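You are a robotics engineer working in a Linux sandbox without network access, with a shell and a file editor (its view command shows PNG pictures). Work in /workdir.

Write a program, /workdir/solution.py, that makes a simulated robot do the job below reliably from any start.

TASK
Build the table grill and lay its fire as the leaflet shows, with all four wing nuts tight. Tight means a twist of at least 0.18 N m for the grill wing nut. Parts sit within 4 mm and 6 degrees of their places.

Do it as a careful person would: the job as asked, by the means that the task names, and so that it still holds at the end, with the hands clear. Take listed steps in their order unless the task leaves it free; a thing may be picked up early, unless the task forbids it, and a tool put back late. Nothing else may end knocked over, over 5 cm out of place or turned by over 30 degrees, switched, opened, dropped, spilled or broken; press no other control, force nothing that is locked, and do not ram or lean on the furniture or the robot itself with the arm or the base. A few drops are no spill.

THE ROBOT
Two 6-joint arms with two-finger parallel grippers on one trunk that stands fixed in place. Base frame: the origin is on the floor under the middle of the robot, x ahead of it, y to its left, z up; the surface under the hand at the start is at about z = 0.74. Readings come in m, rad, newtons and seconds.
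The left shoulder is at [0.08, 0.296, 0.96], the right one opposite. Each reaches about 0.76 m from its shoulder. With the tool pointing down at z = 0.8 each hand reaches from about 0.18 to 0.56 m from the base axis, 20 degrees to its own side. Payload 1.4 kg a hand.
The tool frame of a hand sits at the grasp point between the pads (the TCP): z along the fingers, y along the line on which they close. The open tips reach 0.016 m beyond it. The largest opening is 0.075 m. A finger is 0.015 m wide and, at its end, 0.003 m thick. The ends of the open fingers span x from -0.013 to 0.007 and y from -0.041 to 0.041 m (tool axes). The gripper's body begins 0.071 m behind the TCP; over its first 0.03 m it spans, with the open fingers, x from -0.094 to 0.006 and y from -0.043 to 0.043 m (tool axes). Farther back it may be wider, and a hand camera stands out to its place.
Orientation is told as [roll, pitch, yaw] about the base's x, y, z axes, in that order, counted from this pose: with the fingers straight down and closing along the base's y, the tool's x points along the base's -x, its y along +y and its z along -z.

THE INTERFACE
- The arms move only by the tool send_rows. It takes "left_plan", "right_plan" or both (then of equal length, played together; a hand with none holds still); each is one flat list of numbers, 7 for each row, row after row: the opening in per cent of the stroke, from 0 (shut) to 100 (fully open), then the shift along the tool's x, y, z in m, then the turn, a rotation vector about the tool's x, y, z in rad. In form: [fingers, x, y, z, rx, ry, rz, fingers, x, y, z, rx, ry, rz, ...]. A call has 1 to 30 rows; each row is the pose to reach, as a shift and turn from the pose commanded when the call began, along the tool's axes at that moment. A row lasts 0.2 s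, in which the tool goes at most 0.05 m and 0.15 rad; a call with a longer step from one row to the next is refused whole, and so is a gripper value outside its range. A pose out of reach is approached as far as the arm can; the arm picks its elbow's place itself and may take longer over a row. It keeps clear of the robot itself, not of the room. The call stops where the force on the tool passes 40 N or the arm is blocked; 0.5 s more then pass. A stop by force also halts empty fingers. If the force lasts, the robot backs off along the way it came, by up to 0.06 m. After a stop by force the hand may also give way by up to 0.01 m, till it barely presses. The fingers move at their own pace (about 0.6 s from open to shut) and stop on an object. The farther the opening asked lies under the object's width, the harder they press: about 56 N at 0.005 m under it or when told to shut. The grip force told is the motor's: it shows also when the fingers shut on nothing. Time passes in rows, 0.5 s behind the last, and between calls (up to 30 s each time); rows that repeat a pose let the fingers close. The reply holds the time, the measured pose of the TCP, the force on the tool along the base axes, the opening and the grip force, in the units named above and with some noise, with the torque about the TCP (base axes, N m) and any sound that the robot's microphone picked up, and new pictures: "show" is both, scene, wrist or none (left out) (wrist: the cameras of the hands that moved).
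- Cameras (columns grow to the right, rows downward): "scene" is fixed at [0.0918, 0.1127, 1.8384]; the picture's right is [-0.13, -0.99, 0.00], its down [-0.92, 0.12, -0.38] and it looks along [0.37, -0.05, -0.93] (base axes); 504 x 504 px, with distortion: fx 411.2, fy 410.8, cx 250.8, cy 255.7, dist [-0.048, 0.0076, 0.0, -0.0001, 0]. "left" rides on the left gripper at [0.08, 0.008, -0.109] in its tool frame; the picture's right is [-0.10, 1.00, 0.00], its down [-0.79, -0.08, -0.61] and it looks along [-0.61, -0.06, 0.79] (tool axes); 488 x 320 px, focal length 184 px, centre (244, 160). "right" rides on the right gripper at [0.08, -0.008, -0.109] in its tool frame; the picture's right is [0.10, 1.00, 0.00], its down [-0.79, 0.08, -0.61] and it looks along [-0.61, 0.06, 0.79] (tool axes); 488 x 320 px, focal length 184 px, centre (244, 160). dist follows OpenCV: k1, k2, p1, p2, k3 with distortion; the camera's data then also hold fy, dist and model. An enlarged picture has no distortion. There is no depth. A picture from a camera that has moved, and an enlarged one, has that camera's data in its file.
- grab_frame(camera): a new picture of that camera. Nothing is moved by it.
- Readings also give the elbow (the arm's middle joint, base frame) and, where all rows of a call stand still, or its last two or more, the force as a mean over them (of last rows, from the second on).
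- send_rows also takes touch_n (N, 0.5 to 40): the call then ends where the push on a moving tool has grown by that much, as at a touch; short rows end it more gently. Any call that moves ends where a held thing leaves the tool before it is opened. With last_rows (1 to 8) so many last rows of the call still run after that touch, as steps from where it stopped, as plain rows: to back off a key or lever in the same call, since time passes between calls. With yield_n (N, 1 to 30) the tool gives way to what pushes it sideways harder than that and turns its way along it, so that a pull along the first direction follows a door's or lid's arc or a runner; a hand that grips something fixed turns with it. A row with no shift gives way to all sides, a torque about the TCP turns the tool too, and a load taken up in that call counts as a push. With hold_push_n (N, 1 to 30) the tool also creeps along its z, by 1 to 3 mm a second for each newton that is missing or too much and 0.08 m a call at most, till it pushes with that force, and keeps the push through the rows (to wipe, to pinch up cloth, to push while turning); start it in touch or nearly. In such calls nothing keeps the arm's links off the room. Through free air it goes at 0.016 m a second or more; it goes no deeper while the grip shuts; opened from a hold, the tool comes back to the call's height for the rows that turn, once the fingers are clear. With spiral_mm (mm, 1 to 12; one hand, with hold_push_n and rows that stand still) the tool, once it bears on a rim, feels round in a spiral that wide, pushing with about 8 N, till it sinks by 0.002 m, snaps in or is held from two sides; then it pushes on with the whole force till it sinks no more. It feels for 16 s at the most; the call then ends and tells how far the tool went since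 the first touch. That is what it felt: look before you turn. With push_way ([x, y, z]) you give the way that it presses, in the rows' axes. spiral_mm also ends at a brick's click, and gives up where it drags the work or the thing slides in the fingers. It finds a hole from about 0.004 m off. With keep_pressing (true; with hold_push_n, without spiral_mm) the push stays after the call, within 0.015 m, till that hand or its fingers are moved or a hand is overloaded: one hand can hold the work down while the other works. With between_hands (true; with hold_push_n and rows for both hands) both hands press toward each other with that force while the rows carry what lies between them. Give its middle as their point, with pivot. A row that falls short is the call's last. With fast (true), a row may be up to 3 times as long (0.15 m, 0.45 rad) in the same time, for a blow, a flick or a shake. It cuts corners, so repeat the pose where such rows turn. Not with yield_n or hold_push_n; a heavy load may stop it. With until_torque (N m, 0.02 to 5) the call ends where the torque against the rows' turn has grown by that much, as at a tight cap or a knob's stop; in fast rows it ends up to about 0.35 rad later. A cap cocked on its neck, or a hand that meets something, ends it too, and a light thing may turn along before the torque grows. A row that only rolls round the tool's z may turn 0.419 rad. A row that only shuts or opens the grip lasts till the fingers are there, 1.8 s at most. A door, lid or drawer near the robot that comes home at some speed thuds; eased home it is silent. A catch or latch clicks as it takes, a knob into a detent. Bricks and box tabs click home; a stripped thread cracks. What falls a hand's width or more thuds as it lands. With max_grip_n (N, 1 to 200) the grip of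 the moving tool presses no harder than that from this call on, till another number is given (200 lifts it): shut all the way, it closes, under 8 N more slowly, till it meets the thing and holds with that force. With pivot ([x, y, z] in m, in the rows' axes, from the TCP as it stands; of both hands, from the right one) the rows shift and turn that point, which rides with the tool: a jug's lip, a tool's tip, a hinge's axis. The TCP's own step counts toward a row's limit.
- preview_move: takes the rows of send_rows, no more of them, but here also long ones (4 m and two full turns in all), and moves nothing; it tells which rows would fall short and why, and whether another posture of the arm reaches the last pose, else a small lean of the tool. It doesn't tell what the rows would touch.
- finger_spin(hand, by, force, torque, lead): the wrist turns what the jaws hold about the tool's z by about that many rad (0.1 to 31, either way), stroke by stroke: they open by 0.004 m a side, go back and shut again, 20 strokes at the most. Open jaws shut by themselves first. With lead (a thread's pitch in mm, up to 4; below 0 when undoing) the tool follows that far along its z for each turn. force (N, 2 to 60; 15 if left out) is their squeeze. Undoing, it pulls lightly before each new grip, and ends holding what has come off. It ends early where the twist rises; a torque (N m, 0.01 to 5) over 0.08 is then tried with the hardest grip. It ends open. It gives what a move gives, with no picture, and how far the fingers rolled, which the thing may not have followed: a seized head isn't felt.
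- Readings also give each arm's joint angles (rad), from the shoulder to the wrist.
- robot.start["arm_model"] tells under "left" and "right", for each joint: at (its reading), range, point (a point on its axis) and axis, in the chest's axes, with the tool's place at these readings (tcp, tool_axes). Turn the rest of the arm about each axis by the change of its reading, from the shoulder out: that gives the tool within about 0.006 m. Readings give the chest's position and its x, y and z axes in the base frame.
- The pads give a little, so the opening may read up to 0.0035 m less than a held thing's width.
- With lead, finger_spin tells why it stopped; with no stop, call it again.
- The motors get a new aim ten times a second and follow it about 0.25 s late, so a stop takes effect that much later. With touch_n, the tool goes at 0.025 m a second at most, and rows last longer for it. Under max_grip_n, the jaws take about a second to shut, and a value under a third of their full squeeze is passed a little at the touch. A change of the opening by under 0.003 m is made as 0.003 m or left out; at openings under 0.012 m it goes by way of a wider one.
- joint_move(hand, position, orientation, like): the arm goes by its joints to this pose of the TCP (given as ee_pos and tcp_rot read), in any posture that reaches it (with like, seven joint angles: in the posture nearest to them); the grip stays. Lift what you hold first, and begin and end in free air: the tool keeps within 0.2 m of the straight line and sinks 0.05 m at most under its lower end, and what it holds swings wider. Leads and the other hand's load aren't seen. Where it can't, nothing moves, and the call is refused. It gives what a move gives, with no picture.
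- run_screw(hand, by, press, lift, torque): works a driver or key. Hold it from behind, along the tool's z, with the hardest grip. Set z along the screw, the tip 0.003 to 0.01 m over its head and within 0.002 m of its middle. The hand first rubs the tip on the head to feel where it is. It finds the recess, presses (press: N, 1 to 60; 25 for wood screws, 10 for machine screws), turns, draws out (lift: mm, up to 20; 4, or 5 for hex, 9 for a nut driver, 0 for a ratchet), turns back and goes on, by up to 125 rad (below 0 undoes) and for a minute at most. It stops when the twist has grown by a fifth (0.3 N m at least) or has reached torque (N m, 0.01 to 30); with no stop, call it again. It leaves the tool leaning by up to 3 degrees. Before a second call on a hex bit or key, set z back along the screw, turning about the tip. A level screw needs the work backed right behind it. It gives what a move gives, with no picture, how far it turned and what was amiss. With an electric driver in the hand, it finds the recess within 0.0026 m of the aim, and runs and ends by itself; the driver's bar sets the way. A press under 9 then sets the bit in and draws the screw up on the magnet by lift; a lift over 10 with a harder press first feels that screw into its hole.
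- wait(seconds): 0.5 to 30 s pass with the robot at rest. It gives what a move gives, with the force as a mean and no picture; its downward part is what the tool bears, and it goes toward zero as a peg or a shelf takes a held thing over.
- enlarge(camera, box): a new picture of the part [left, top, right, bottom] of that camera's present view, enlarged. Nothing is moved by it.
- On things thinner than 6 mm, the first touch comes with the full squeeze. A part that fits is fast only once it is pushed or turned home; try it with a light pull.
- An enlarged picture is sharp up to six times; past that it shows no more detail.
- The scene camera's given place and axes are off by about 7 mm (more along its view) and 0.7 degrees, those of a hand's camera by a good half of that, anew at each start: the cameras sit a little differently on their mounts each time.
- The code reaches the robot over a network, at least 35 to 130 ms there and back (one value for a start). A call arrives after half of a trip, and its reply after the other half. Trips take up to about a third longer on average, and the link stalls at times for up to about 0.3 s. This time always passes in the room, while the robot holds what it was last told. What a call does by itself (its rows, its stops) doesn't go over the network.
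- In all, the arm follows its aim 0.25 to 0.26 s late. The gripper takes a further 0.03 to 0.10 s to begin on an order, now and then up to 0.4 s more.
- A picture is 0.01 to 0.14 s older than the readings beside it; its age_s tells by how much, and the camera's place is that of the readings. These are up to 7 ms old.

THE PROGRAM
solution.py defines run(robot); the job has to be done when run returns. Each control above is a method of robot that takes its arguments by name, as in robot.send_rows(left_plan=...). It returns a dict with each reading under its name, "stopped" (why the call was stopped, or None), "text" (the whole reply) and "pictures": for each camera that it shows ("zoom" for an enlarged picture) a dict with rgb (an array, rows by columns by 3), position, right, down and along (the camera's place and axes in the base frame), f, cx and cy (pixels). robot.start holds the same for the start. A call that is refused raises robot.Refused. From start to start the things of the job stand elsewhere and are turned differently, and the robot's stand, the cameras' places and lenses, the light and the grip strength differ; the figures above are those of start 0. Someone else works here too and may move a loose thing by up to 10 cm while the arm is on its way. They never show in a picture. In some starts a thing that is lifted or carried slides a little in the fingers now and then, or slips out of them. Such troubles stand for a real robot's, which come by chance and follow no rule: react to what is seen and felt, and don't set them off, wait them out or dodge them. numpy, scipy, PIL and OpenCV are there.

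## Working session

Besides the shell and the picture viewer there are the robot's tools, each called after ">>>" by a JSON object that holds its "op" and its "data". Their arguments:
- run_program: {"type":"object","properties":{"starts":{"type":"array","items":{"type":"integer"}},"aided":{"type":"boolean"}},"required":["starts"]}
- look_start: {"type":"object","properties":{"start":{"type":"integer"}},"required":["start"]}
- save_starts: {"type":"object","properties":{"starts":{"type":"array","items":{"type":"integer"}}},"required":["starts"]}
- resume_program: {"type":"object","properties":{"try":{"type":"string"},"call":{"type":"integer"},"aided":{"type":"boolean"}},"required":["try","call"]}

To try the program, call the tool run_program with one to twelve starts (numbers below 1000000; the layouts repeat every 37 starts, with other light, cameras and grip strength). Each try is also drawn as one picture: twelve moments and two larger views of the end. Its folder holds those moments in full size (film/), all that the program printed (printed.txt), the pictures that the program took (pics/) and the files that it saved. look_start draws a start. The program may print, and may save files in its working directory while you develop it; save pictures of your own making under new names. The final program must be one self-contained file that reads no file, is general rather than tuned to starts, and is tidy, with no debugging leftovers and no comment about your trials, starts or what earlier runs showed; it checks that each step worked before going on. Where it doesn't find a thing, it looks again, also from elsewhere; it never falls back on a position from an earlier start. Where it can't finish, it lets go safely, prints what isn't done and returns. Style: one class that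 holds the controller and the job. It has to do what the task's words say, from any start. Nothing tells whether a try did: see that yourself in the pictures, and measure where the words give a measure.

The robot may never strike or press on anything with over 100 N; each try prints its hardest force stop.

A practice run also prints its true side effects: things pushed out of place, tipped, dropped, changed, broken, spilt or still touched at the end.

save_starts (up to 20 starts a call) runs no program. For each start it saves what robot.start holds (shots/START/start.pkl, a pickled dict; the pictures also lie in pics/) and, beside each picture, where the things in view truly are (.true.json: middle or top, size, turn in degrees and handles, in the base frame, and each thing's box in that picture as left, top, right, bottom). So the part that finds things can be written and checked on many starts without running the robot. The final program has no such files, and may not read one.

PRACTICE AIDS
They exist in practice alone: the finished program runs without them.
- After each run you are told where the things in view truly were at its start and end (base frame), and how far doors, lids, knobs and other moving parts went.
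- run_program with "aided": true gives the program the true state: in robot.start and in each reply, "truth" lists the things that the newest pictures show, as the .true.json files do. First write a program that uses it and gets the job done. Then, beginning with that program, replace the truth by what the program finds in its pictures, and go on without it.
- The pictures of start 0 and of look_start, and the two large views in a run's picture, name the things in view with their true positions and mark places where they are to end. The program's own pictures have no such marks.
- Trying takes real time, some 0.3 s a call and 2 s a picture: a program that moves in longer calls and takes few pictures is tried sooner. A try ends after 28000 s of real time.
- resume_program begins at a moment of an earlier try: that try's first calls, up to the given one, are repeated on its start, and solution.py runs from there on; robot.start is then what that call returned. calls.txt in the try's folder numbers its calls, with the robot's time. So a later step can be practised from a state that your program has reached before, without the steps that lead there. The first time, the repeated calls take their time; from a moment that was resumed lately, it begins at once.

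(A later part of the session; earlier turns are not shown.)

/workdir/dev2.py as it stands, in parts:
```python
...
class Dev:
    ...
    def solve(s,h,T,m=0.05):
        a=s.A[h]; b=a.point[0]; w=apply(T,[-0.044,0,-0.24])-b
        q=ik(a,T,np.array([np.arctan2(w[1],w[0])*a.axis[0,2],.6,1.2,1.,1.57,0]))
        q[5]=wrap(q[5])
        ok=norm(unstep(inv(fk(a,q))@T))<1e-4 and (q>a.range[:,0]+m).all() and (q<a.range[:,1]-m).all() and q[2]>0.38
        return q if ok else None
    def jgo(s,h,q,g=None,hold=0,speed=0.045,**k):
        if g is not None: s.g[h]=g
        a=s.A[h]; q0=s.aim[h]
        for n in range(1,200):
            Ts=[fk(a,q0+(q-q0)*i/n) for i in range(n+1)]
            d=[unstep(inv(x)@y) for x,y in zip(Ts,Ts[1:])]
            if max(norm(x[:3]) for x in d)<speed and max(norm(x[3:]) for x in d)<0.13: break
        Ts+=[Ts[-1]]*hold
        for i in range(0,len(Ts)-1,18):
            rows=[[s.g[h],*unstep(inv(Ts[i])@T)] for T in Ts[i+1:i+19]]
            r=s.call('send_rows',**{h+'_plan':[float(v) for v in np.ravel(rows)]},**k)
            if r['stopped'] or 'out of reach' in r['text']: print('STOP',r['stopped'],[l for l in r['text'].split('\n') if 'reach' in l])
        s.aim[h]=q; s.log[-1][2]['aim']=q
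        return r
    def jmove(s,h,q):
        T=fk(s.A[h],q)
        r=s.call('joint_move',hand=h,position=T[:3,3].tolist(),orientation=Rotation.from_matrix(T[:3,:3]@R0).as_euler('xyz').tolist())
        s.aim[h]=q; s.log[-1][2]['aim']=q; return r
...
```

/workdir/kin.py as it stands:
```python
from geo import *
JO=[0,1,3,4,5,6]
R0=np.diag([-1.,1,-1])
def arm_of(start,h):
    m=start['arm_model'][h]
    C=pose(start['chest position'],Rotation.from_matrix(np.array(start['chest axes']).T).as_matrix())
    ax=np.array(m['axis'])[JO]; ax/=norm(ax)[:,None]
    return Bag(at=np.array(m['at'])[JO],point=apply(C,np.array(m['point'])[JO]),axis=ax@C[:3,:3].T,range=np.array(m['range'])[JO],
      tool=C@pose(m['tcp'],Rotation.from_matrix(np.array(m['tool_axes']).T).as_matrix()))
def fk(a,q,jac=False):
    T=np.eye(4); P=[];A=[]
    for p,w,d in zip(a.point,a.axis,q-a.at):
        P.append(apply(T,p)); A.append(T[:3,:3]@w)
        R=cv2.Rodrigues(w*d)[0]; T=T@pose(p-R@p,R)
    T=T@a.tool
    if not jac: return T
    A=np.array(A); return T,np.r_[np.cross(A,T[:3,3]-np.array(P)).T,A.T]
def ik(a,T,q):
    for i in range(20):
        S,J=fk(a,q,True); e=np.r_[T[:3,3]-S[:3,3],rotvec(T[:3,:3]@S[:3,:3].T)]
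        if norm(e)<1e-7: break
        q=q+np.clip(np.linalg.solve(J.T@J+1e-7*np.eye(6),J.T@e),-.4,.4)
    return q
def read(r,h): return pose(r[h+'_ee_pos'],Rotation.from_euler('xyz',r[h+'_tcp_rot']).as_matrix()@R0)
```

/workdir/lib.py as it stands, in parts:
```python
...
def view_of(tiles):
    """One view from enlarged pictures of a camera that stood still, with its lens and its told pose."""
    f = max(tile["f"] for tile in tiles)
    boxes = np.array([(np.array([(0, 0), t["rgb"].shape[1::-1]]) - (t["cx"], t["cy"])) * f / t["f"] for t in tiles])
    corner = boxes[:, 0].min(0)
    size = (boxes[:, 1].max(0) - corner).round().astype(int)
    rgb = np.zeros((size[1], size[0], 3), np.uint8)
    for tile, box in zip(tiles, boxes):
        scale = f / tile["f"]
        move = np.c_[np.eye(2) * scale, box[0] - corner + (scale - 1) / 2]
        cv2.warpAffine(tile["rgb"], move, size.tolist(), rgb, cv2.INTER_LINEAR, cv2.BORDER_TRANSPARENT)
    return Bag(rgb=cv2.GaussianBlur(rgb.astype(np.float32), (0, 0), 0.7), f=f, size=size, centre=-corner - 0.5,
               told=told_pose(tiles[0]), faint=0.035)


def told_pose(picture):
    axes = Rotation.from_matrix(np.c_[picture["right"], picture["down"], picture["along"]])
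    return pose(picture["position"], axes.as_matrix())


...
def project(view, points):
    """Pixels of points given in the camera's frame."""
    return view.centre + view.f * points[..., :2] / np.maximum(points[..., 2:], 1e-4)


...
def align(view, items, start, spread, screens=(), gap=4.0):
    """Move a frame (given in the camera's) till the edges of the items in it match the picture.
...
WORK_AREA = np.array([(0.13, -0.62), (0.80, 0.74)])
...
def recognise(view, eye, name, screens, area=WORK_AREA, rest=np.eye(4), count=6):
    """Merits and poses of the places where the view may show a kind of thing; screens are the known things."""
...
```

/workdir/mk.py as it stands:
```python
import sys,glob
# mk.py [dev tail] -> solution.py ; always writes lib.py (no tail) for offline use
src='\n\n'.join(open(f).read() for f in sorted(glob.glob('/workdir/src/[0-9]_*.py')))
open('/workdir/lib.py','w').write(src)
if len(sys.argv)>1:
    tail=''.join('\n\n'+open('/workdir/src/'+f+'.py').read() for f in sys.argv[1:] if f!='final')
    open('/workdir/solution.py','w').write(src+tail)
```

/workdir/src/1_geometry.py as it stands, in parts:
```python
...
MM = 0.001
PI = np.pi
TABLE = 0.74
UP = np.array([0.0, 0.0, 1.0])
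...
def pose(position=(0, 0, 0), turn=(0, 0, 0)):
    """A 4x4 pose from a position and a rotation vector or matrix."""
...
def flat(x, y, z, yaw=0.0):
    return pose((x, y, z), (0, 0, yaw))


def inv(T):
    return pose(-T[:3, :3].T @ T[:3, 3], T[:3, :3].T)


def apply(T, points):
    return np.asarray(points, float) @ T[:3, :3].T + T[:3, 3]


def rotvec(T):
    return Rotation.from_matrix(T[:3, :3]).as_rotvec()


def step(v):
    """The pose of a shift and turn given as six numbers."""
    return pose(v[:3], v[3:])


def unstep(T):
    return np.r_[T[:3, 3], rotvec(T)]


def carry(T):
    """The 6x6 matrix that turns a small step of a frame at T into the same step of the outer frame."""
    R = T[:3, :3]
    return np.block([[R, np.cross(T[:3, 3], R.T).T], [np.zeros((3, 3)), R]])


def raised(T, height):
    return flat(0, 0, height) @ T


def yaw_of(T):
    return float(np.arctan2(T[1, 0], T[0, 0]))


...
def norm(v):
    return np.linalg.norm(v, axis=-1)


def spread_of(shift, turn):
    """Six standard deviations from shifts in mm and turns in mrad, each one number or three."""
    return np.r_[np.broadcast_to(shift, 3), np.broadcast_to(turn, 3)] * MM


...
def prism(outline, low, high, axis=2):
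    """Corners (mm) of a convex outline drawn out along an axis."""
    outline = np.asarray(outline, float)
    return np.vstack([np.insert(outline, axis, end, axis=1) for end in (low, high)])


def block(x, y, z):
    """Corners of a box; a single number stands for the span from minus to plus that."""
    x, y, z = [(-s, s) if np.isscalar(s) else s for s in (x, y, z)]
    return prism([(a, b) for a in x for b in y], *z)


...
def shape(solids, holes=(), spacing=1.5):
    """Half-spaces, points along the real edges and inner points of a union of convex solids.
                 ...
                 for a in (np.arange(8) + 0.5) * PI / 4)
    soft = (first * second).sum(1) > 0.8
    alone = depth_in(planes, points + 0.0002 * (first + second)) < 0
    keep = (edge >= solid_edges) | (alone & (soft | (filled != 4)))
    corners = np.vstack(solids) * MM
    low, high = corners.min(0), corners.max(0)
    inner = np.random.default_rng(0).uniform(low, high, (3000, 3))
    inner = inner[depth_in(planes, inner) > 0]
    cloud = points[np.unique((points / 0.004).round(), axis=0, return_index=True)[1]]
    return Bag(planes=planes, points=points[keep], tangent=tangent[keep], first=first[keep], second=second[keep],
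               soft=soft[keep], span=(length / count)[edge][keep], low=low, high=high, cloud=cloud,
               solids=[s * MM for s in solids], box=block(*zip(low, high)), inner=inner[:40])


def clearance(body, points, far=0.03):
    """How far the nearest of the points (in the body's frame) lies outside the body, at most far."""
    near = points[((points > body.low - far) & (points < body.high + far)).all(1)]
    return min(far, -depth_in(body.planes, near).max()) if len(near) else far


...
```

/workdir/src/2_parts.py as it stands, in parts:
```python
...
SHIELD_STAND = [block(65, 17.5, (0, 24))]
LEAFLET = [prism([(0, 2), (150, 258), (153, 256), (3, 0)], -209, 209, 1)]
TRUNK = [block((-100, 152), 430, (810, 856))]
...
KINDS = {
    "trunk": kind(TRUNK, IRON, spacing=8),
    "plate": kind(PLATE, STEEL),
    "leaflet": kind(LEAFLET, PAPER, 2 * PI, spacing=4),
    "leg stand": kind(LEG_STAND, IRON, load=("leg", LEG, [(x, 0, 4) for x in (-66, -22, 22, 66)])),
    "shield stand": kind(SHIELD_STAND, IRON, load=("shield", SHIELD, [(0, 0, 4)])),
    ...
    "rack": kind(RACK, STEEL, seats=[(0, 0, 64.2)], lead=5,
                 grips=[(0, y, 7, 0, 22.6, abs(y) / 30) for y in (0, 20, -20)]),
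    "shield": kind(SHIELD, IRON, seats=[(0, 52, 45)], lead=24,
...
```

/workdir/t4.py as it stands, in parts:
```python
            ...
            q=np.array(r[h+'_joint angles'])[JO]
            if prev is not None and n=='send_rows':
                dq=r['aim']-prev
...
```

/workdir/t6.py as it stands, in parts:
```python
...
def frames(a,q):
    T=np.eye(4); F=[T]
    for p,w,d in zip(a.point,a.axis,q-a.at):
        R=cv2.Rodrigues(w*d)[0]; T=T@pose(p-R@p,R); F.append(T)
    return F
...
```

View /workdir/v/a.png

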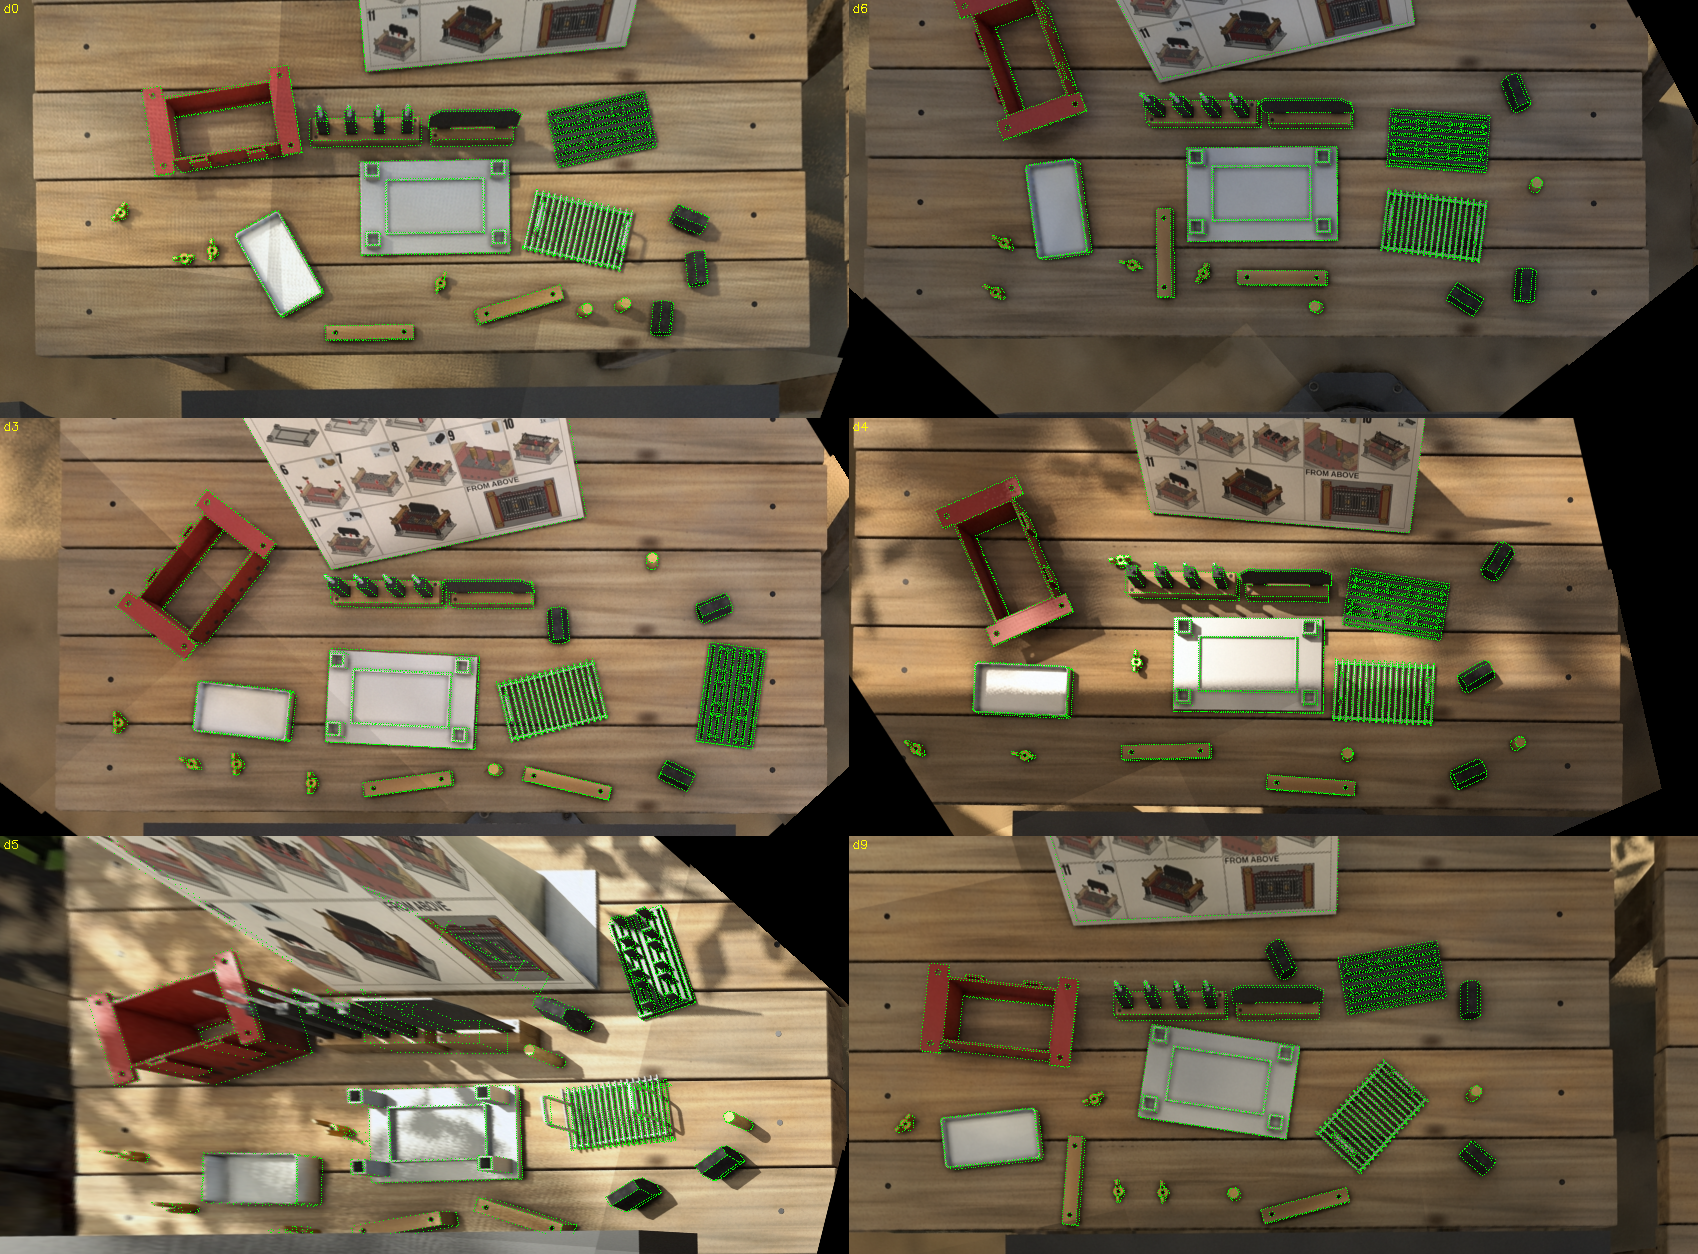

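```bash
cd /workdir; sed -i 's|cloud = points\[np.unique((points / 0.004)|cloud = points[np.unique((points / 0.003)|' src/1_geometry.py
python3 - <<'E'
s=open('/workdir/src/2_parts.py').read()
s=s.replace('''grips=[(0, y, 7, 0, 22.6, abs(y) / 30) for y in (0, 20, -20)]),''','''grips=[(x, y, 18, *way) for x in (68.4, -68.4)
                        for y, *way in ((0, PI / 2, 49, 0), (22, 0, 5, 0.5), (-22, 0, 5, 0.5))]),''')
open('/workdir/src/2_parts.py','w').write(s)
E
cat > src/4_arm.py <<'E'
# ---------------------------------------------------------------- arm and hand

# Joint angles count from the posture with the upper arm upright and the fingers down.
AXES = np.eye(3)[[2, 1, 1, 1, 0, 2]]
LINKS = np.array([(20, 0, 41), (0, 0, 264), (245, 0, 60), (0, 0, -74), (0, 0, 0), (-44, 0, -166.3)]) * MM
LIMITS = np.array([(-2.58, -1.53, -1.05, -3.1, -1.53, -2.06), (2.58, 2.06, 1.48, -0.035, 1.53, 2.06)])
DOWN = pose(turn=(0, PI, 0))
FRICTION = np.array([5, 14, 10, 9, 11, 7.5]) * MM  # rad by which a moving joint trails its aim
LANDING = 0.0025  # rad by which that varies
# What the joint readings miss (rad): offset, sag for each N m, a slowly changing rest, and rattle.
JOINT_ERRORS = np.array([[30] * 6, [5, 5, 5, 20, 20, 20], [3] * 6, [0.8] * 6]) * MM
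STROKE = 0.075
PAD = np.array([1.2, 0, 11]) * MM  # the point between the pads that grips, in the tool's frame

# Sections of a finger: z, back and front x, inner and outer distance from the pad's face.
SECTIONS = [[(x, y, z) for x in (back, 7) for y in (inner, outer)] for z, back, inner, outer in (
    (16, -4, 0, 2.8), (-10.8, -25.7, 0, 7.7), (-45, -56.6, 3, 21), (-71, -94, 3, 28))]
FINGER = [np.array(a + b, float) for a, b in zip(SECTIONS, SECTIONS[1:])]
FINGERS = [shape([solid * (1, side, 1) for solid in FINGER], spacing=3) for side in (1, -1)]
PALM = shape([block((-94, 8), 44, (-135, -71)), block((-85, -3), 40, (-210, -135)),
              block((8, 104), 24, (-135, -94))], spacing=20)
HOUSING = shape([block((-94, 8), 44, (-135, -71))], spacing=20)


def finger_tip(side):
    """The end of a finger, of which only the outline is looked for."""
    body = shape([solid * (1, side, 1) for solid in FINGER[:2]], spacing=1)
    height = body.points[:, 2]
    keep = (height > -0.036) & ((abs(body.tangent[:, 2]) > 0.3) | (height > 0.0155))
    for field in ("points", "tangent", "first", "second", "soft", "span"):
        setattr(body, field, getattr(body, field)[keep])
    body.soft[:] = True
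    return body


FINGER_TIPS = [finger_tip(1), finger_tip(-1)]


def finger_places(width):
    return [flat(0, side * width / 2, 0) for side in (1, -1)]


def chain(q):
    """The tool's pose and the joints' points and axes, from the arm's foot."""
    T, points, axes = np.eye(4), [], []
    for angle, axis, link in zip(q, AXES, LINKS):
        points.append(T[:3, 3])
        axes.append(T[:3, :3] @ axis)
        T = T @ pose(turn=axis * angle) @ pose(link)
    return T @ DOWN, np.array(points), np.array(axes)


def joints_for(T):
    """Joint angles for one or many tool poses given from the arm's foot; not numbers where out of reach."""
    R = T[..., :3, :3] @ DOWN[:3, :3]
    x, y, z = np.moveaxis(T[..., :3, 3] - R @ LINKS[5], -1, 0)
    swing = np.arctan2(y, x)
    cos, sin = np.cos(swing)[..., None], np.sin(swing)[..., None]
    ahead, aside = cos * R[..., 0, :] + sin * R[..., 1, :], cos * R[..., 1, :] - sin * R[..., 0, :]
    pitch = np.arctan2(ahead[..., 2], R[..., 2, 2])
    out = np.hypot(x, y) - LINKS[0, 0] - LINKS[3, 2] * np.sin(pitch)
    up = z - LINKS[0, 2] - LINKS[3, 2] * np.cos(pitch)
    upper, fore = norm(LINKS[1:3])
    with np.errstate(invalid="ignore"):
        bend = np.arccos((out ** 2 + up ** 2 - upper ** 2 - fore ** 2) / (2 * upper * fore))
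    shoulder = np.arctan2(out, up) - np.arctan2(fore * np.sin(bend), upper + fore * np.cos(bend))
    elbow = bend - np.arctan2(LINKS[2, 0], LINKS[2, 2])
    return np.stack([swing, shoulder, elbow, pitch - shoulder - elbow, -np.arcsin(aside[..., 2].clip(-1, 1)),
                     np.arctan2(aside[..., 0], aside[..., 1])], -1)


def leeway(q):
    """How far one or many postures are from the nearest joint limit."""
    return np.nan_to_num(np.minimum(q - LIMITS[0], LIMITS[1] - q).min(-1), nan=-1)


def error_weights(q):
    """How much each of the joint errors counts in a posture; sag goes by the torque of the arm's weight."""
    tool, points, axes = chain(q)
    masses = [(1.2, points[1:3].mean(0)), (1.0, points[2:4].mean(0)), (0.4, points[4]), (0.35, points[5]),
              (0.7, apply(tool, (-0.03, 0, -0.09)))]
    weights = np.ones((4, 6))
    for j in range(6):
        moment = sum(mass * (centre - points[j]) for mass, centre in masses[max(j - 1, 0):])
        weights[1, j] = 9.8 * np.cross(UP, moment) @ axes[j]
    return weights


def tool_pose(position, yaw=0.0, tilt=0.0):
    """A tool pointing down, turned by the yaw, with the fingers tilted away from its camera's side."""
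    return flat(*position, yaw) @ pose(turn=(0, -tilt, 0)) @ DOWN


def grips_of(name):
    """All tool poses that hold a kind of part (in its frame), with the widths and the costs."""
    grips = [(tool_pose(np.array(point) * MM, angle + side, tilt) @ pose(-PAD), width * MM, cost)
             for *point, angle, width, cost in KINDS[name].grips
             for side in (PI / 2, -PI / 2) for tilt in np.radians(np.arange(-60, 61, 7.5))]
    return [np.array(column) for column in zip(*grips)]


def between(start, end, shares):
    """Poses on the straight way from one pose to another."""
    turn = rotvec(inv(start) @ end)
    return np.array([pose(start[:3, 3] + share * (end - start)[:3, 3], (start @ pose(turn=share * turn))[:3, :3])
                     for share in shares])


def row_lengths(postures, shift, turn):
    """How many rows of this shift and turn each step of a path takes."""
    tools = [chain(q)[0] for q in postures]
    steps = np.array([unstep(inv(a) @ b) for a, b in zip(tools, tools[1:])])
    return np.maximum(norm(steps[:, :3]) / shift, norm(steps[:, 3:]) / turn)


def resampled(postures, lengths, marks):
    """The postures at these marks along a path whose steps have the given lengths."""
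    return np.array([np.interp(marks, np.r_[0, np.cumsum(lengths)], joint) for joint in np.transpose(postures)]).T


def fine(postures, size=0.08):
    """The same path in steps of at most this many rad."""
    lengths = abs(np.diff(postures, axis=0)).max(1) / size + 1e-9
    marks = np.r_[0, np.cumsum(lengths)]
    return resampled(postures, lengths, np.union1d(marks, np.arange(0, marks[-1])))


def paced(postures, speed):
    """A posture for each row along a path, with a soft start and a soft end."""
    postures = fine(postures)
    lengths = row_lengths(postures, 0.04 * speed, 0.125 * speed) + 1e-9
    count = int(lengths.sum() + 2.5) if lengths.sum() > 0.33 else 1
    rows = np.arange(count)
    shares = np.cumsum(np.minimum(1, np.minimum((rows + 1) / 2, (count - rows) / 3)))
    return resampled(postures, lengths, shares / shares[-1] * lengths.sum())


def hand_clearance(tool, width, cloud, load=None, far=0.02):
    """How far the hand, with its load (body, pose in the tool), stays from the cloud and the table."""
    points = apply(inv(tool), cloud)
    points = points[norm(points) < 0.25]
    folded = np.c_[points[:, 0], abs(points[:, 1]) - width / 2, points[:, 2]]
    corners = [*(np.vstack(FINGERS[i].solids) + (0, side * width / 2, 0) for i, side in enumerate((1, -1))),
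               *PALM.solids]
    room = min(clearance(FINGERS[0], folded, far), clearance(PALM, points, far + 0.004) - 0.004)
    if load:
        room = min(room, clearance(load[0], apply(inv(load[1]), points), far))
        corners.append(apply(load[1], load[0].box))
    return min(room, apply(tool, np.vstack(corners))[:, 2].min() - TABLE)
E
cat > src/5_job.py <<'E'
# ---------------------------------------------------------------- the controller and the job

class GrillBuilder:
    """Keeps the estimate of robot and parts, moves the arms and carries out the leaflet's steps.

    A frame has a parent (none for the room), a place in it, and a slice of the filter's covariance.
    """

    def __init__(self, robot):
        self.robot = robot
        self.frames, self.things, self.cov = [], [], np.zeros((0, 0))
        self.plate = None
        self.scene = self.add_frame("scene", None, told_pose(robot.start["pictures"]["scene"]), spread_of(7, 12))
        self.arms = [self.add_arm(name, side) for name, side in (("left", 1), ("right", -1))]
        self.add_thing("trunk", None, np.eye(4), spread_of(0.1, 0.1))

    # ------------------------------------------------------------ the estimate

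    def add_frame(self, name, parent, place, spread, **more):
        first = len(self.cov)
        self.cov = block_diag(self.cov, np.diag(np.square(spread)))
        self.frames.append(Bag(name=name, parent=parent, place=place, at=slice(first, len(self.cov)), **more))
        return self.frames[-1]

    def add_thing(self, name, parent, place, spread):
        self.things.append(self.add_frame(f"{name} {len(self.things)}", parent, place, spread, kind=name,
                                          body=KINDS[name].body, seat=None))
        return self.things[-1]

    def add_arm(self, name, side):
        start = self.robot.start
        foot = pose(np.add(start["chest position"], start["arm_model"][name]["point"][0]))
        told = self.told_tool(start, name)
        mount = inv(told) @ told_pose(start["pictures"][name])
        q = joints_for(inv(foot) @ told)
        base = self.add_frame(f"{name} base", None, foot, spread_of(3, 10))
        joints = self.add_frame(f"{name} joints", base, None, JOINT_ERRORS.ravel(), q=q, errors=np.zeros((4, 6)))
        tool = self.add_frame(f"{name} tool", joints, np.eye(4), spread_of(5, 35))
        camera = self.add_frame(name, tool, mount, spread_of((3, 3, 6), 6))
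        return Bag(name=name, side=side, foot=foot, mount=mount, base=base, joints=joints, tool=tool, camera=camera,
                   aim=None, bias=np.zeros(6), opening=STROKE, width=start[f"{name}_grip_width"], held=None,
                   parked=False)

    @staticmethod
    def told_tool(reply, name):
        return pose(reply[f"{name}_ee_pos"], Rotation.from_euler("xyz", reply[f"{name}_tcp_rot"]).as_matrix()) @ DOWN

    def where(self, frame):
        """A frame's pose in the room."""
        if frame is None:
            return np.eye(4)
        if frame.place is None:
            return self.where(frame.parent) @ chain(frame.q + self.joint_error(frame))[0]
        return self.where(frame.parent) @ frame.place

    @staticmethod
    def joint_error(joints):
        return (joints.errors * error_weights(joints.q)).sum(0)

    def influence(self, frame):
        """How each of the filter's errors moves a frame, as a step of the room."""
        if frame is None:
            return np.zeros((6, len(self.cov)))
        moves = self.influence(frame.parent)
        if frame.place is None:
            _, points, axes = chain(frame.q + self.joint_error(frame))
            turns = carry(self.where(frame.parent)) @ np.c_[np.cross(points, axes), axes].T
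            moves[:, frame.at] = np.hstack([turns * weights for weights in error_weights(frame.q)])
        else:
            moves[:, frame.at] = carry(self.where(frame))
        return moves

    def correct(self, change):
        for frame in self.frames:
            if frame.place is None:
                frame.errors = frame.errors + change[frame.at].reshape(4, 6)
            else:
                frame.place = frame.place @ step(change[frame.at])

    def doubt(self, frame, spread, about=np.eye(4)):
        """Add uncertainty to a frame, given at a pose in its own axes."""
        moves = carry(about) * spread
        self.cov[frame.at, frame.at] += moves @ moves.T

    def put(self, frame, parent, place, spread, about=np.eye(4)):
        """Start the estimate of a frame anew."""
        frame.parent, frame.place = parent, place
        self.cov[frame.at] = self.cov[:, frame.at] = 0
        self.doubt(frame, spread, about)

    def note_posture(self, arm, told):
        """Take a new reading of the tool; the passing joint errors fade with the way that was gone."""
        joints = arm.joints
        q = joints_for(inv(arm.foot) @ told)
        if np.isnan(q).any():
            return
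        keep = np.repeat(np.exp(-abs(q - joints.q).sum() / np.array([np.inf, np.inf, 1.0, 0.006])), 6)
        joints.q, joints.errors = q, joints.errors * keep.reshape(4, 6)
        self.cov[joints.at] *= keep[:, None]
        self.cov[:, joints.at] *= keep
        self.cov[joints.at, joints.at] += np.diag(JOINT_ERRORS.ravel() ** 2 * (1 - keep ** 2))

    # ------------------------------------------------------------ seeing

    def picture(self, camera, box, zoom):
        """A view of a box of a camera's picture, pieced together from enlargements."""
        size = np.array(self.robot.start["pictures"][camera.name]["rgb"].shape[1::-1])
        low, high = np.clip(box, 0, size)
        tile = np.ceil(size / np.clip((size / np.maximum(high - low, 1)).min(), zoom, 5.9))
        spare = np.maximum(tile - (high - low), 0) / 2
        first, last = np.clip([low - spare, high + spare - tile], 0, size - tile)
        counts = np.ceil((last - first - 4).clip(0) / (tile - 6)).astype(int) + 1
        tiles = [self.robot.enlarge(camera=camera.name, box=[int(n) for n in (u, v, u + tile[0], v + tile[1])])
                 ["pictures"]["zoom"] for u in np.linspace(first[0], last[0], counts[0])
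                 for v in np.linspace(first[1], last[1], counts[1])]
        view = view_of(tiles)
        view.camera = camera
        for arm in self.arms:
            if camera is arm.camera:
                self.note_posture(arm, view.told @ inv(arm.mount))
        return view

    def picture_of(self, camera, points, margin=0.008, zoom=1.9):
        """A view that holds these points of the room as far as the camera sees them."""
        lens = self.robot.start["pictures"][camera.name]
        seen = apply(inv(self.where(camera)), points)
        pixels = project(Bag(f=lens["f"], centre=np.array([lens["cx"], lens["cy"]])), seen)
        border = margin * lens["f"] / max(seen[:, 2].mean(), 0.1) + 2
        low, high = pixels.min(0) - border, pixels.max(0) + border
        if camera is not self.scene:
            high[1] = min(high[1], 240)
        return self.picture(camera, (low, high), zoom)

    def screens(self, camera, without=()):
        """What may stand in a camera's way: the things and the hands."""
        back = inv(self.where(camera))
        found = [(thing.body, back @ self.where(thing), 0.0003) for thing in self.things if thing not in without]
        for arm in self.arms:
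            tool = back @ self.where(arm.tool)
            if arm.tool not in without:
                found += [(body, tool @ place, 0.001) for body, place in zip(FINGERS, finger_places(arm.width))]
                found.append((HOUSING if camera is arm.camera else PALM, tool, 0.002))
        return found

    def group(self, thing):
        """A thing with all that rides on it."""
        return [thing] + [other for other in self.things if other.parent is thing]

    def fit(self, view, frame, items, screens, extra=np.zeros((6, 6))):
        """Fit items to a view, within what the estimate and the extra covariance allow for their frame."""
        eye, T = self.where(view.camera), self.where(frame)
        moves = carry(inv(T)) @ (self.influence(frame) - self.influence(view.camera))
        corners = np.vstack([apply(place, body.box) for body, place in items])
        ray = np.r_[corners.mean(0) - apply(inv(T), eye[:3, 3]), 0, 0, 0]
        size = norm(np.ptp(corners, axis=0))
        # The models are good to a tenth of a millimetre or two, which tells the more on the distance.
        blur = 0.0002 + 0.0003 * norm(ray)
        noise = np.diag(np.r_[[blur] * 3, [blur / size] * 3] ** 2) + np.outer(ray, ray) * (blur / size) ** 2
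        spread = np.linalg.cholesky(moves @ self.cov @ moves.T + noise + extra)
        fit = align(view, items, inv(eye) @ T, spread, screens)
        fit.gain = self.cov @ moves.T @ np.linalg.inv(spread).T
        fit.step = spread @ fit.moved
        return fit

    def measure(self, view, frame, items=None, least=0.4):
        """Update the estimate by a frame's fit in a view. Gives the fit; its score is under least if it failed."""
        members = [frame] if items else self.group(frame)
        items = items or [(part.body, np.eye(4) if part is frame else part.place) for part in members]
        for last in (False, True):
            fit = self.fit(view, frame, items, self.screens(view.camera, members))
            if fit.score < least:
                break
            self.correct(fit.gain @ fit.moved)
            # After a long step the fit is repeated, since the filter is linear only over short ones.
            if last or (norm(fit.step[:3]) < 0.004 and norm(fit.step[3:]) < 0.03):
                self.cov -= fit.gain @ (np.eye(6) - np.linalg.inv(fit.information)) @ fit.gain.T
                break
        return fit

    def corners(self, *things):
        return np.vstack([apply(self.where(thing), thing.body.box) for thing in things])

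    def look(self, camera, *things, margin=0.008):
        """Picture the things and measure them. Gives the fits."""
        view = self.picture_of(camera, self.corners(*things), margin)
        return [self.measure(view, thing) for thing in things]

    # ------------------------------------------------------------ moving

    def call(self, control, **arguments):
        reply = getattr(self.robot, control)(**arguments)
        for arm in self.arms:
            self.note_posture(arm, self.told_tool(reply, arm.name))
            arm.width = reply[f"{arm.name}_grip_width"]
        return reply

    def posture(self, arm, tool):
        """The joint readings at which the tool truly has this pose, or these poses."""
        q = joints_for(inv(self.where(arm.base)) @ tool @ inv(arm.tool.place))
        return q - self.joint_error(arm.joints)

    def tools_at(self, arm, postures):
        base, error = self.where(arm.base), self.joint_error(arm.joints)
        return np.array([base @ chain(q + error)[0] @ arm.tool.place for q in postures])

    def relax(self, arm):
        """Command the arm to where it stands, which ends any push and makes its aim known."""
        arm.aim = np.clip(arm.joints.q + arm.bias, *LIMITS)
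        T = arm.foot @ chain(arm.aim)[0] @ DOWN
        self.call("joint_move", hand=arm.name, position=T[:3, 3].tolist(),
                  orientation=Rotation.from_matrix(T[:3, :3]).as_euler("xyz").tolist())

    def send(self, arm, aims, **options):
        """Send one row for each of these aims of the joints. Gives the reason if the robot stopped them."""
        if arm.aim is None:
            self.relax(arm)
        scale = 3 if options.get("fast") else 1
        path = [arm.aim]
        for aim, length in zip(aims, row_lengths([arm.aim, *aims], 0.047 * scale, 0.143 * scale)):
            path += list(np.linspace(path[-1], aim, int(length) + 2)[1:])
        chunk = 21 // scale
        for first in range(0, len(path) - 1, chunk):
            start = inv(chain(path[first])[0])
            rows = [(100 * arm.opening / STROKE, *unstep(start @ chain(q)[0])) for q in path[first + 1:][:chunk]]
            reply = self.call("send_rows", **{f"{arm.name}_plan": np.ravel(rows).tolist()}, **options)
            if reply["stopped"] or "out of reach" in reply["text"]:
                arm.aim = None
                return reply["stopped"] or "out of reach"
        arm.aim = path[-1]
        return None

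    def drive(self, arm, postures, speed=1.0, free=True, **options):
        """Follow a path of postures; each moving joint is aimed ahead by what its friction holds it back."""
        if arm.aim is None:
            self.relax(arm)
        arm.parked = False
        start = trail = arm.joints.q
        aims, play = [], 0.0012
        for q in paced([start, *postures], speed):
            trail = np.clip(trail, q - play, q + play)
            aims.append(q + arm.bias + FRICTION * (q - trail) / play)
        stopped = self.send(arm, aims, **options)
        if free and not stopped:
            miss = np.where(abs(q - start) > 0.01, q - arm.joints.q, 0)
            arm.bias = np.clip(arm.bias + 0.35 * miss.clip(-0.015, 0.015), -0.05, 0.05)
        return stopped

    def straight(self, arm, tool, start=None):
        """Postures along the straight way of the tool to a pose."""
        start = self.where(arm.tool) if start is None else start
        way = unstep(inv(start) @ tool)
        count = int(max(norm(way[:3]) / 0.01, norm(way[3:]) / 0.08)) + 1
        return self.posture(arm, between(start, tool, np.arange(1, count + 1) / count))

    def move(self, arm, tool, speed=0.5, **options):
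        """Move the tool straight to a pose."""
        postures = self.straight(arm, tool)
        if leeway(postures).min() < -0.01:
            raise RuntimeError(f"the {arm.name} arm cannot reach its aim")
        return self.drive(arm, postures, speed, **options)

    def nudge(self, arm, tool, points, upward=0.3):
        """Bring points of the tool's frame to where that pose has them, by as few joints as pays."""
        now = self.where(arm.tool)
        _, pivots, axes = chain(arm.joints.q)
        here = apply(now, points)
        weights = np.array([1, 1, upward]) / np.sqrt(len(points))
        miss = ((apply(tool, points) - here) * weights).ravel()
        levers = np.array([(np.cross(axis, here - apply(arm.foot, pivot)) * weights).ravel()
                           for pivot, axis in zip(pivots, axes)]).T
        choices = []
        for joints in (np.arange(1, 64)[:, None] >> np.arange(6)) & 1:
            used = levers * joints
            change = np.linalg.solve(used.T @ used + 0.01 ** 2 * np.eye(6), used.T @ miss)
            choices.append((norm(miss - used @ change) ** 2 + ((used * LANDING) ** 2).sum() / 2, change))
        return self.drive(arm, [arm.joints.q + min(choices, key=lambda choice: choice[0])[1]])

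    def miss(self, arm, tool, points, upward=0.3):
        """How far the worst of these points of the tool's frame is from where that pose has it."""
        return norm((apply(tool, points) - apply(self.where(arm.tool), points)) * (1, 1, upward)).max()

    def settle(self, arm, tool, points, within, upward=0.3, tries=5):
        for _ in range(tries):
            if self.miss(arm, tool, points, upward) < within:
                return
            self.nudge(arm, tool, points, upward)

    def set_fingers(self, arm, opening, **options):
        arm.opening = float(np.clip(opening, 0, STROKE))
        if arm.aim is None:
            self.relax(arm)
        return self.send(arm, [arm.aim], **options)

    def cloud(self, *without):
        """Points on everything that a hand could hit."""
        return np.vstack([apply(self.where(thing), thing.body.cloud) for thing in self.things if thing not in without])

    def lifted(self, arm, tool, level):
        """The tool raised to a level, and drawn toward the arm's foot if it cannot get there otherwise."""
        top = raised(tool, max(level - tool[2, 3], 0))
        inward = (arm.foot - tool)[:3, 3] * (1, 1, 0)
        for pull in np.arange(0, 0.16, 0.015):
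            for lean in (0, 0.15, 0.3):
                turn = pose(turn=lean * np.cross(UP, inward) / norm(inward))
                near = pose(top[:3, 3] + pull * inward / norm(inward), (turn @ top)[:3, :3])
                if leeway(self.posture(arm, near)) > 0.02:
                    return near
        return tool

    def route(self, arm, goal, room=0.02):
        """The lowest way through free air to a posture."""
        ends = self.tools_at(arm, [arm.joints.q, goal])
        cloud = self.cloud(arm.held)
        load = arm.held and (arm.held.body, arm.held.place)
        width, routes = max(arm.width, arm.opening), []
        for level in (TABLE, *(ends[:, 2, 3].min() + np.arange(0.02, 0.2, 0.025))):
            tops = [self.lifted(arm, end, level) for end in ends]
            path = [arm.joints.q, *self.straight(arm, tops[0], ends[0]), *self.straight(arm, tops[1], ends[1])[::-1]]
            path = np.array([*path, goal])
            path = fine(path[leeway(path) > -0.05], 0.05)
            tools = self.tools_at(arm, path)
            rooms = np.array([hand_clearance(tool, width, cloud, load, room) for tool in tools])
            away = [norm((tools - end)[:, :2, 3]) for end in ends]
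            needs = np.minimum(min(rooms[0], 0.005) + 0.4 * away[0], min(rooms[-1], 0.005) + 0.4 * away[1])
            routes.append(((rooms - needs.clip(None, room)).min(), path))
            if routes[-1][0] > -0.002:
                break
        spare, path = max(routes, key=lambda route: route[0])
        if spare < -0.8 * room:
            raise RuntimeError(f"the {arm.name} arm has no free way")
        return path[1:]

    def travel(self, arm, tool):
        """Take the tool through free air to a pose, with the other arm out of the way."""
        self.park(*(other for other in self.arms if other is not arm))
        goal = self.posture(arm, tool)
        if leeway(goal) < -0.01:
            raise RuntimeError(f"the {arm.name} arm cannot reach its aim")
        stopped = self.drive(arm, self.route(arm, goal))
        if stopped:
            raise RuntimeError(f"the {arm.name} arm was stopped on its way: {stopped}")

    def park(self, *arms):
        for arm in arms:
            if not arm.parked:
                aside = joints_for(tool_pose((0.02, 0.28 * arm.side, 0.05), 1.5 * arm.side))
                arm.parked = not self.drive(arm, self.route(arm, aside))

    # ------------------------------------------------------------ finding the things

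    def viewpoints(self, arm, target, distance):
        """Tool poses from which the hand's camera sees a point past the fingers, the best first."""
        heading = np.arctan2(*(target - arm.foot[:3, 3])[1::-1])
        sighted = arm.mount[:3, 3] + distance * np.array([-0.29, 0, 0.957])
        tools = np.array([tool_pose(target, heading + yaw, tilt) @ pose(-sighted)
                          for yaw in np.arange(-1.75, 1.8, 0.25) for tilt in np.arange(-0.3, 0.8, 0.15)])
        room = leeway(self.posture(arm, tools))
        slant = np.arccos(-((tools @ arm.mount)[:, 2, 3] - target[2]) / distance * -1)
        costs = slant ** 2 + 3 * (0.25 - room).clip(0)
        cloud = self.cloud(arm.held)
        load = arm.held and (arm.held.body, arm.held.place)
        return [tools[i] for i in np.argsort(costs)[:120]
                if room[i] > 0.05 and hand_clearance(tools[i], STROKE, cloud, load, 0.04) > 0.03]

    def adopt(self, view, name, place):
        """Enter a thing that a view shows at this place, with its load if it is a stand."""
        thing = self.add_thing(name, None, flat(*place[:2, 3], TABLE, yaw_of(place)), spread_of((20, 20, 0.2), (2, 2, 60)))
        if KINDS[name].load:
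            load, _, places = KINDS[name].load
            for spot in places:
                self.add_thing(load, thing, pose(np.array(spot) * MM), spread_of((0.6, 0.6, 0.2), (10, 10, 20)))
        self.measure(view, thing, least=0.2)
        return thing

    def missing(self):
        """How many things of each kind have not been found yet, the big ones first."""
        names = "plate, leaflet, bowl, pan, rack, grate, leg stand, shield stand, handle, log, lighter, nut"
        counts = {name: len(getattr(KINDS[name], "seats", [0])) - len(self.all(name)) for name in names.split(", ")}
        return {name: count for name, count in counts.items() if count > 0}

    def all(self, name):
        return [thing for thing in self.things if thing.kind == name]

    def gather(self, view, least, area=WORK_AREA):
        """Enter the missing things that a view shows."""
        for name, count in self.missing().items():
            eye = self.where(view.camera)
            found = recognise(view, eye, name, self.screens(view.camera), area, count=2 * count + 4)
            for merit, place in found:
                apart = all(norm((self.where(twin) - place)[:2, 3]) > 0.025 for twin in self.all(name))
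                if merit > least and apart and name in self.missing():
                    self.adopt(view, name, place)
        self.plate = next(iter(self.all("plate")), None)

    def survey(self):
        self.park(*self.arms)
        lens = self.robot.start["pictures"]["scene"]
        corners = block(*WORK_AREA.T, (TABLE, TABLE + 0.05))
        if self.plate is None:
            corners = np.vstack([corners, (0.85, 0, 1.0)])
        self.gather(self.picture_of(self.scene, corners, zoom=2.9 * 411 / lens["f"]), 0.5)

    def calibrate(self, arm):
        """Learn an arm's errors from views of the foot plate, and where its fingers are in its camera's view."""
        done = []
        for distance in (0.30, 0.25, 0.22, 0.22):
            tools = self.viewpoints(arm, self.where(self.plate)[:3, 3], distance)[:60]
            if not tools:
                continue
            novelty = [min([norm(rotvec(inv(tool) @ other)) for other in done], default=0) for tool in tools]
            done.append(tools[np.argmax(novelty)])
            arm.opening = (0.05, 0.02)[len(done) % 2]
            self.travel(arm, done[-1])
            view = self.picture(arm.camera, ((164, 105), (324, 210)), 3)
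            view.faint = 0.14
            self.measure(view, arm.tool, list(zip(FINGER_TIPS, finger_places(arm.width))), 0.3)
            self.look(arm.camera, self.plate, margin=0.05 / len(done))
E
cat > src/dev_base.py <<'E'
# ---- dev only
import pickle, time, signal, os, sys, traceback, json
np.set_printoptions(precision=1, suppress=True, linewidth=200)
class Tap:
    def __init__(s, robot): s.r=robot; s.start=robot.start; s.Refused=robot.Refused; s.n=0; s.t=0; s.f=open('calls.log','w'); s.last=robot.start
    def __getattr__(s, name):
        def f(**k):
            r=getattr(s.r,name)(**k); s.n+=1; s.t=r.get('time',s.t)
            if name!='enlarge':
                s.last=r
                extra={a:(len(b)//7 if a.endswith('plan') else b) for a,b in k.items() if a not in('position','orientation')}
                keep=[l for l in r['text'].split('\n') if not l.startswith(('left_','right_','chest','time'))]
                h='left' if 'left_plan' in k or k.get('hand')=='left' else 'right'
                print(s.n,s.t,name,extra,r['stopped'],r[h+'_contact_force'],r[h+'_ft_torque'],r[h+'_grip_width'],r[h+'_grip_force'],keep,file=s.f,flush=True)
            return r
        return f
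def overlay(view,fits,path):
    im=(255*(np.clip(view.rgb,0,255)/255.)**.7).astype(np.uint8)[...,::-1].copy()
    for f in fits:
        for p,w in zip(project(view,apply(f.T,f.points)),f.fits):
            cv2.circle(im,tuple((p*16).round().astype(int).tolist()),8,(0,255,0) if w>.3 else (255,0,255),-1,cv2.LINE_AA,4)
    cv2.imwrite(path,im,[cv2.IMWRITE_JPEG_QUALITY,88])
class Dev(GrillBuilder):
    def __init__(s, robot, resume=None):
        tap=Tap(robot); s.t0=time.time(); s.logf=open('log.txt','w'); os.makedirs('o',exist_ok=True); os.makedirs('ck',exist_ok=True)
        if resume:
            st,n,start=pickle.load(open(resume,'rb')); s.__dict__.update(st); tap.n=n; tap.start=start; s.robot=tap
            for t in s.things: t.body=KINDS[t.kind].body
        else: super().__init__(tap)
    def log(s,*a): print('%d %.0fs'%(s.robot.n,s.robot.t),*a,file=s.logf,flush=True)
    def checkpoint(s,tag):
        st={k:v for k,v in s.__dict__.items() if k not in('robot','logf','t0')}
        for t in s.things: t.body=None
        pickle.dump((st,s.robot.n,s.robot.start),open(f'ck/{s.robot.n}.pkl','wb'))
        for t in s.things: t.body=KINDS[t.kind].body
        s.log('== CHECKPOINT',tag,'real %.0f cpu %.0f'%(time.time()-s.t0,time.process_time()))
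    def picture(s,*a,**k):
        v=super().picture(*a,**k); v.n=s.robot.n; v.shown=[]; return v
    def measure(s,view,frame,*a,**k):
        f=super().measure(view,frame,*a,**k); view.shown.append(f); overlay(view,view.shown,'o/%04d.jpg'%view.n)
        s.log('   see',frame.name,'%.2f'%f.score,len(f.points),f.step*1000,'m%.1f'%norm(f.moved)); return f
    def send(s,arm,aims,**k):
        r=super().send(arm,aims,**k)
        if r: s.log('   STOP',r)
        return r
def dev_run(robot, body, limit, resume=None):
    def boom(*a): raise TimeoutError('watchdog')
    signal.signal(signal.SIGALRM,boom); signal.alarm(limit); cv2.setNumThreads(1)
    d=Dev(robot,resume)
    try: body(d)
    except Exception: d.log(traceback.format_exc()); print(traceback.format_exc()[-600:])
    d.checkpoint('end')
E
cat > src/dev_cal.py <<'E'
def body(d):
    d.survey(); d.log('missing',d.missing())
    for arm in d.arms: d.calibrate(arm); d.log(arm.name,'bias',arm.bias*1000,'lens',unstep(inv(arm.mount)@arm.camera.place)*1000)
    for t in d.things: W=d.where(t); d.log(t.name,W[:3,3]*1000,round(np.degrees(yaw_of(W))))
def run(robot): dev_run(robot,body,600)
E
cat > t17.py <<'E'
from lib import *
import pickle,time
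from kin import arm_of,fk,JO
np.set_printoptions(precision=4,suppress=True,linewidth=170)
class R: start=pickle.load(open('shots/0/start.pkl','rb'))
g=GrillBuilder(R)
for a in g.arms:
    print(a.joints.q,np.array(R.start[a.name+'_joint angles'])[JO],unstep(inv(g.where(a.tool))@g.told_tool(R.start,a.name)),unstep(a.mount))
    aside = joints_for(tool_pose((0.02, 0.28 * a.side, 0.05), 1.5 * a.side)); t=time.time(); p=g.route(a,aside); print(aside,leeway(aside),len(p),len(paced([a.joints.q,*p],1)),time.time()-t)
    t=time.time(); print([len(g.viewpoints(a,np.array([.5,.05,.74]),d)) for d in(.3,.25,.22)],time.time()-t)
print(len(g.cloud()),{k:len(v.body.cloud) for k,v in KINDS.items()})
E
python3 mk.py dev_base dev_cal; time timeout 100 python3 t17.py
```

```text
[-0.1821  0.0974  0.0391 -0.1599  0.0002  0.18  ] [0.182 0.098 1.607 1.412 1.573 0.182] [-0.  0.  0.  0.  0.  0.] [ 0.0799  0.0078 -0.108  -0.4974 -0.5456  1.6011]
[ 1.4996  0.2008  0.0767 -0.2774  0.      0.0004] 0.24243381490643504 36 14 0.01778697967529297
[50, 61, 64] 0.022266149520874023
[ 0.8106  0.3706 -0.0961 -0.2843 -0.0101 -0.8056] [0.81  0.372 1.471 1.288 1.58  0.805] [-0.  0.  0.  0.  0.  0.] [ 0.0801 -0.0083 -0.1105 -0.533  -0.4819  1.4153]
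[-1.4996  0.2008  0.0767 -0.2774 -0.     -0.0004] 0.24243381490643504 49 21 0.022625207901000977
[31, 30, 26] 0.01661229133605957
584 {'trunk': 584, 'plate': 1532, 'leaflet': 716, 'leg stand': 308, 'shield stand': 252, 'pan': 624, 'leg': 204, 'bowl': 1860, 'handle': 248, 'nut': 154, 'grate': 2372, 'log': 162, 'lighter': 228, 'rack': 2606, 'shield': 168}
real	0m1.497s
user	0m2.070s
sys	0m0.251s
```

```bash
cd /workdir; python3 - <<'E'
s=open('src/2_parts.py').read()
s=s.replace("LEAFLET = [prism([(0, 2), (150, 258), (153, 256), (3, 0)], -209, 209, 1)]",
"LEAFLET = [prism([(15 * k + x, 25.6 * k + z) for k in (strip, strip + 1) for x, z in ((0, 2), (3, 0))], -209, 209, 1)\n           for strip in range(10)]")
open('src/2_parts.py','w').write(s)
s=open('src/5_job.py').read()
s=s.replace("np.arccos(-((tools @ arm.mount)[:, 2, 3] - target[2]) / distance * -1)","np.arccos((((tools @ arm.mount)[:, 2, 3] - target[2]) / distance).clip(-1, 1))")
open('src/5_job.py','w').write(s)
E
python3 mk.py dev_base dev_cal
```

```text
(no output)
```

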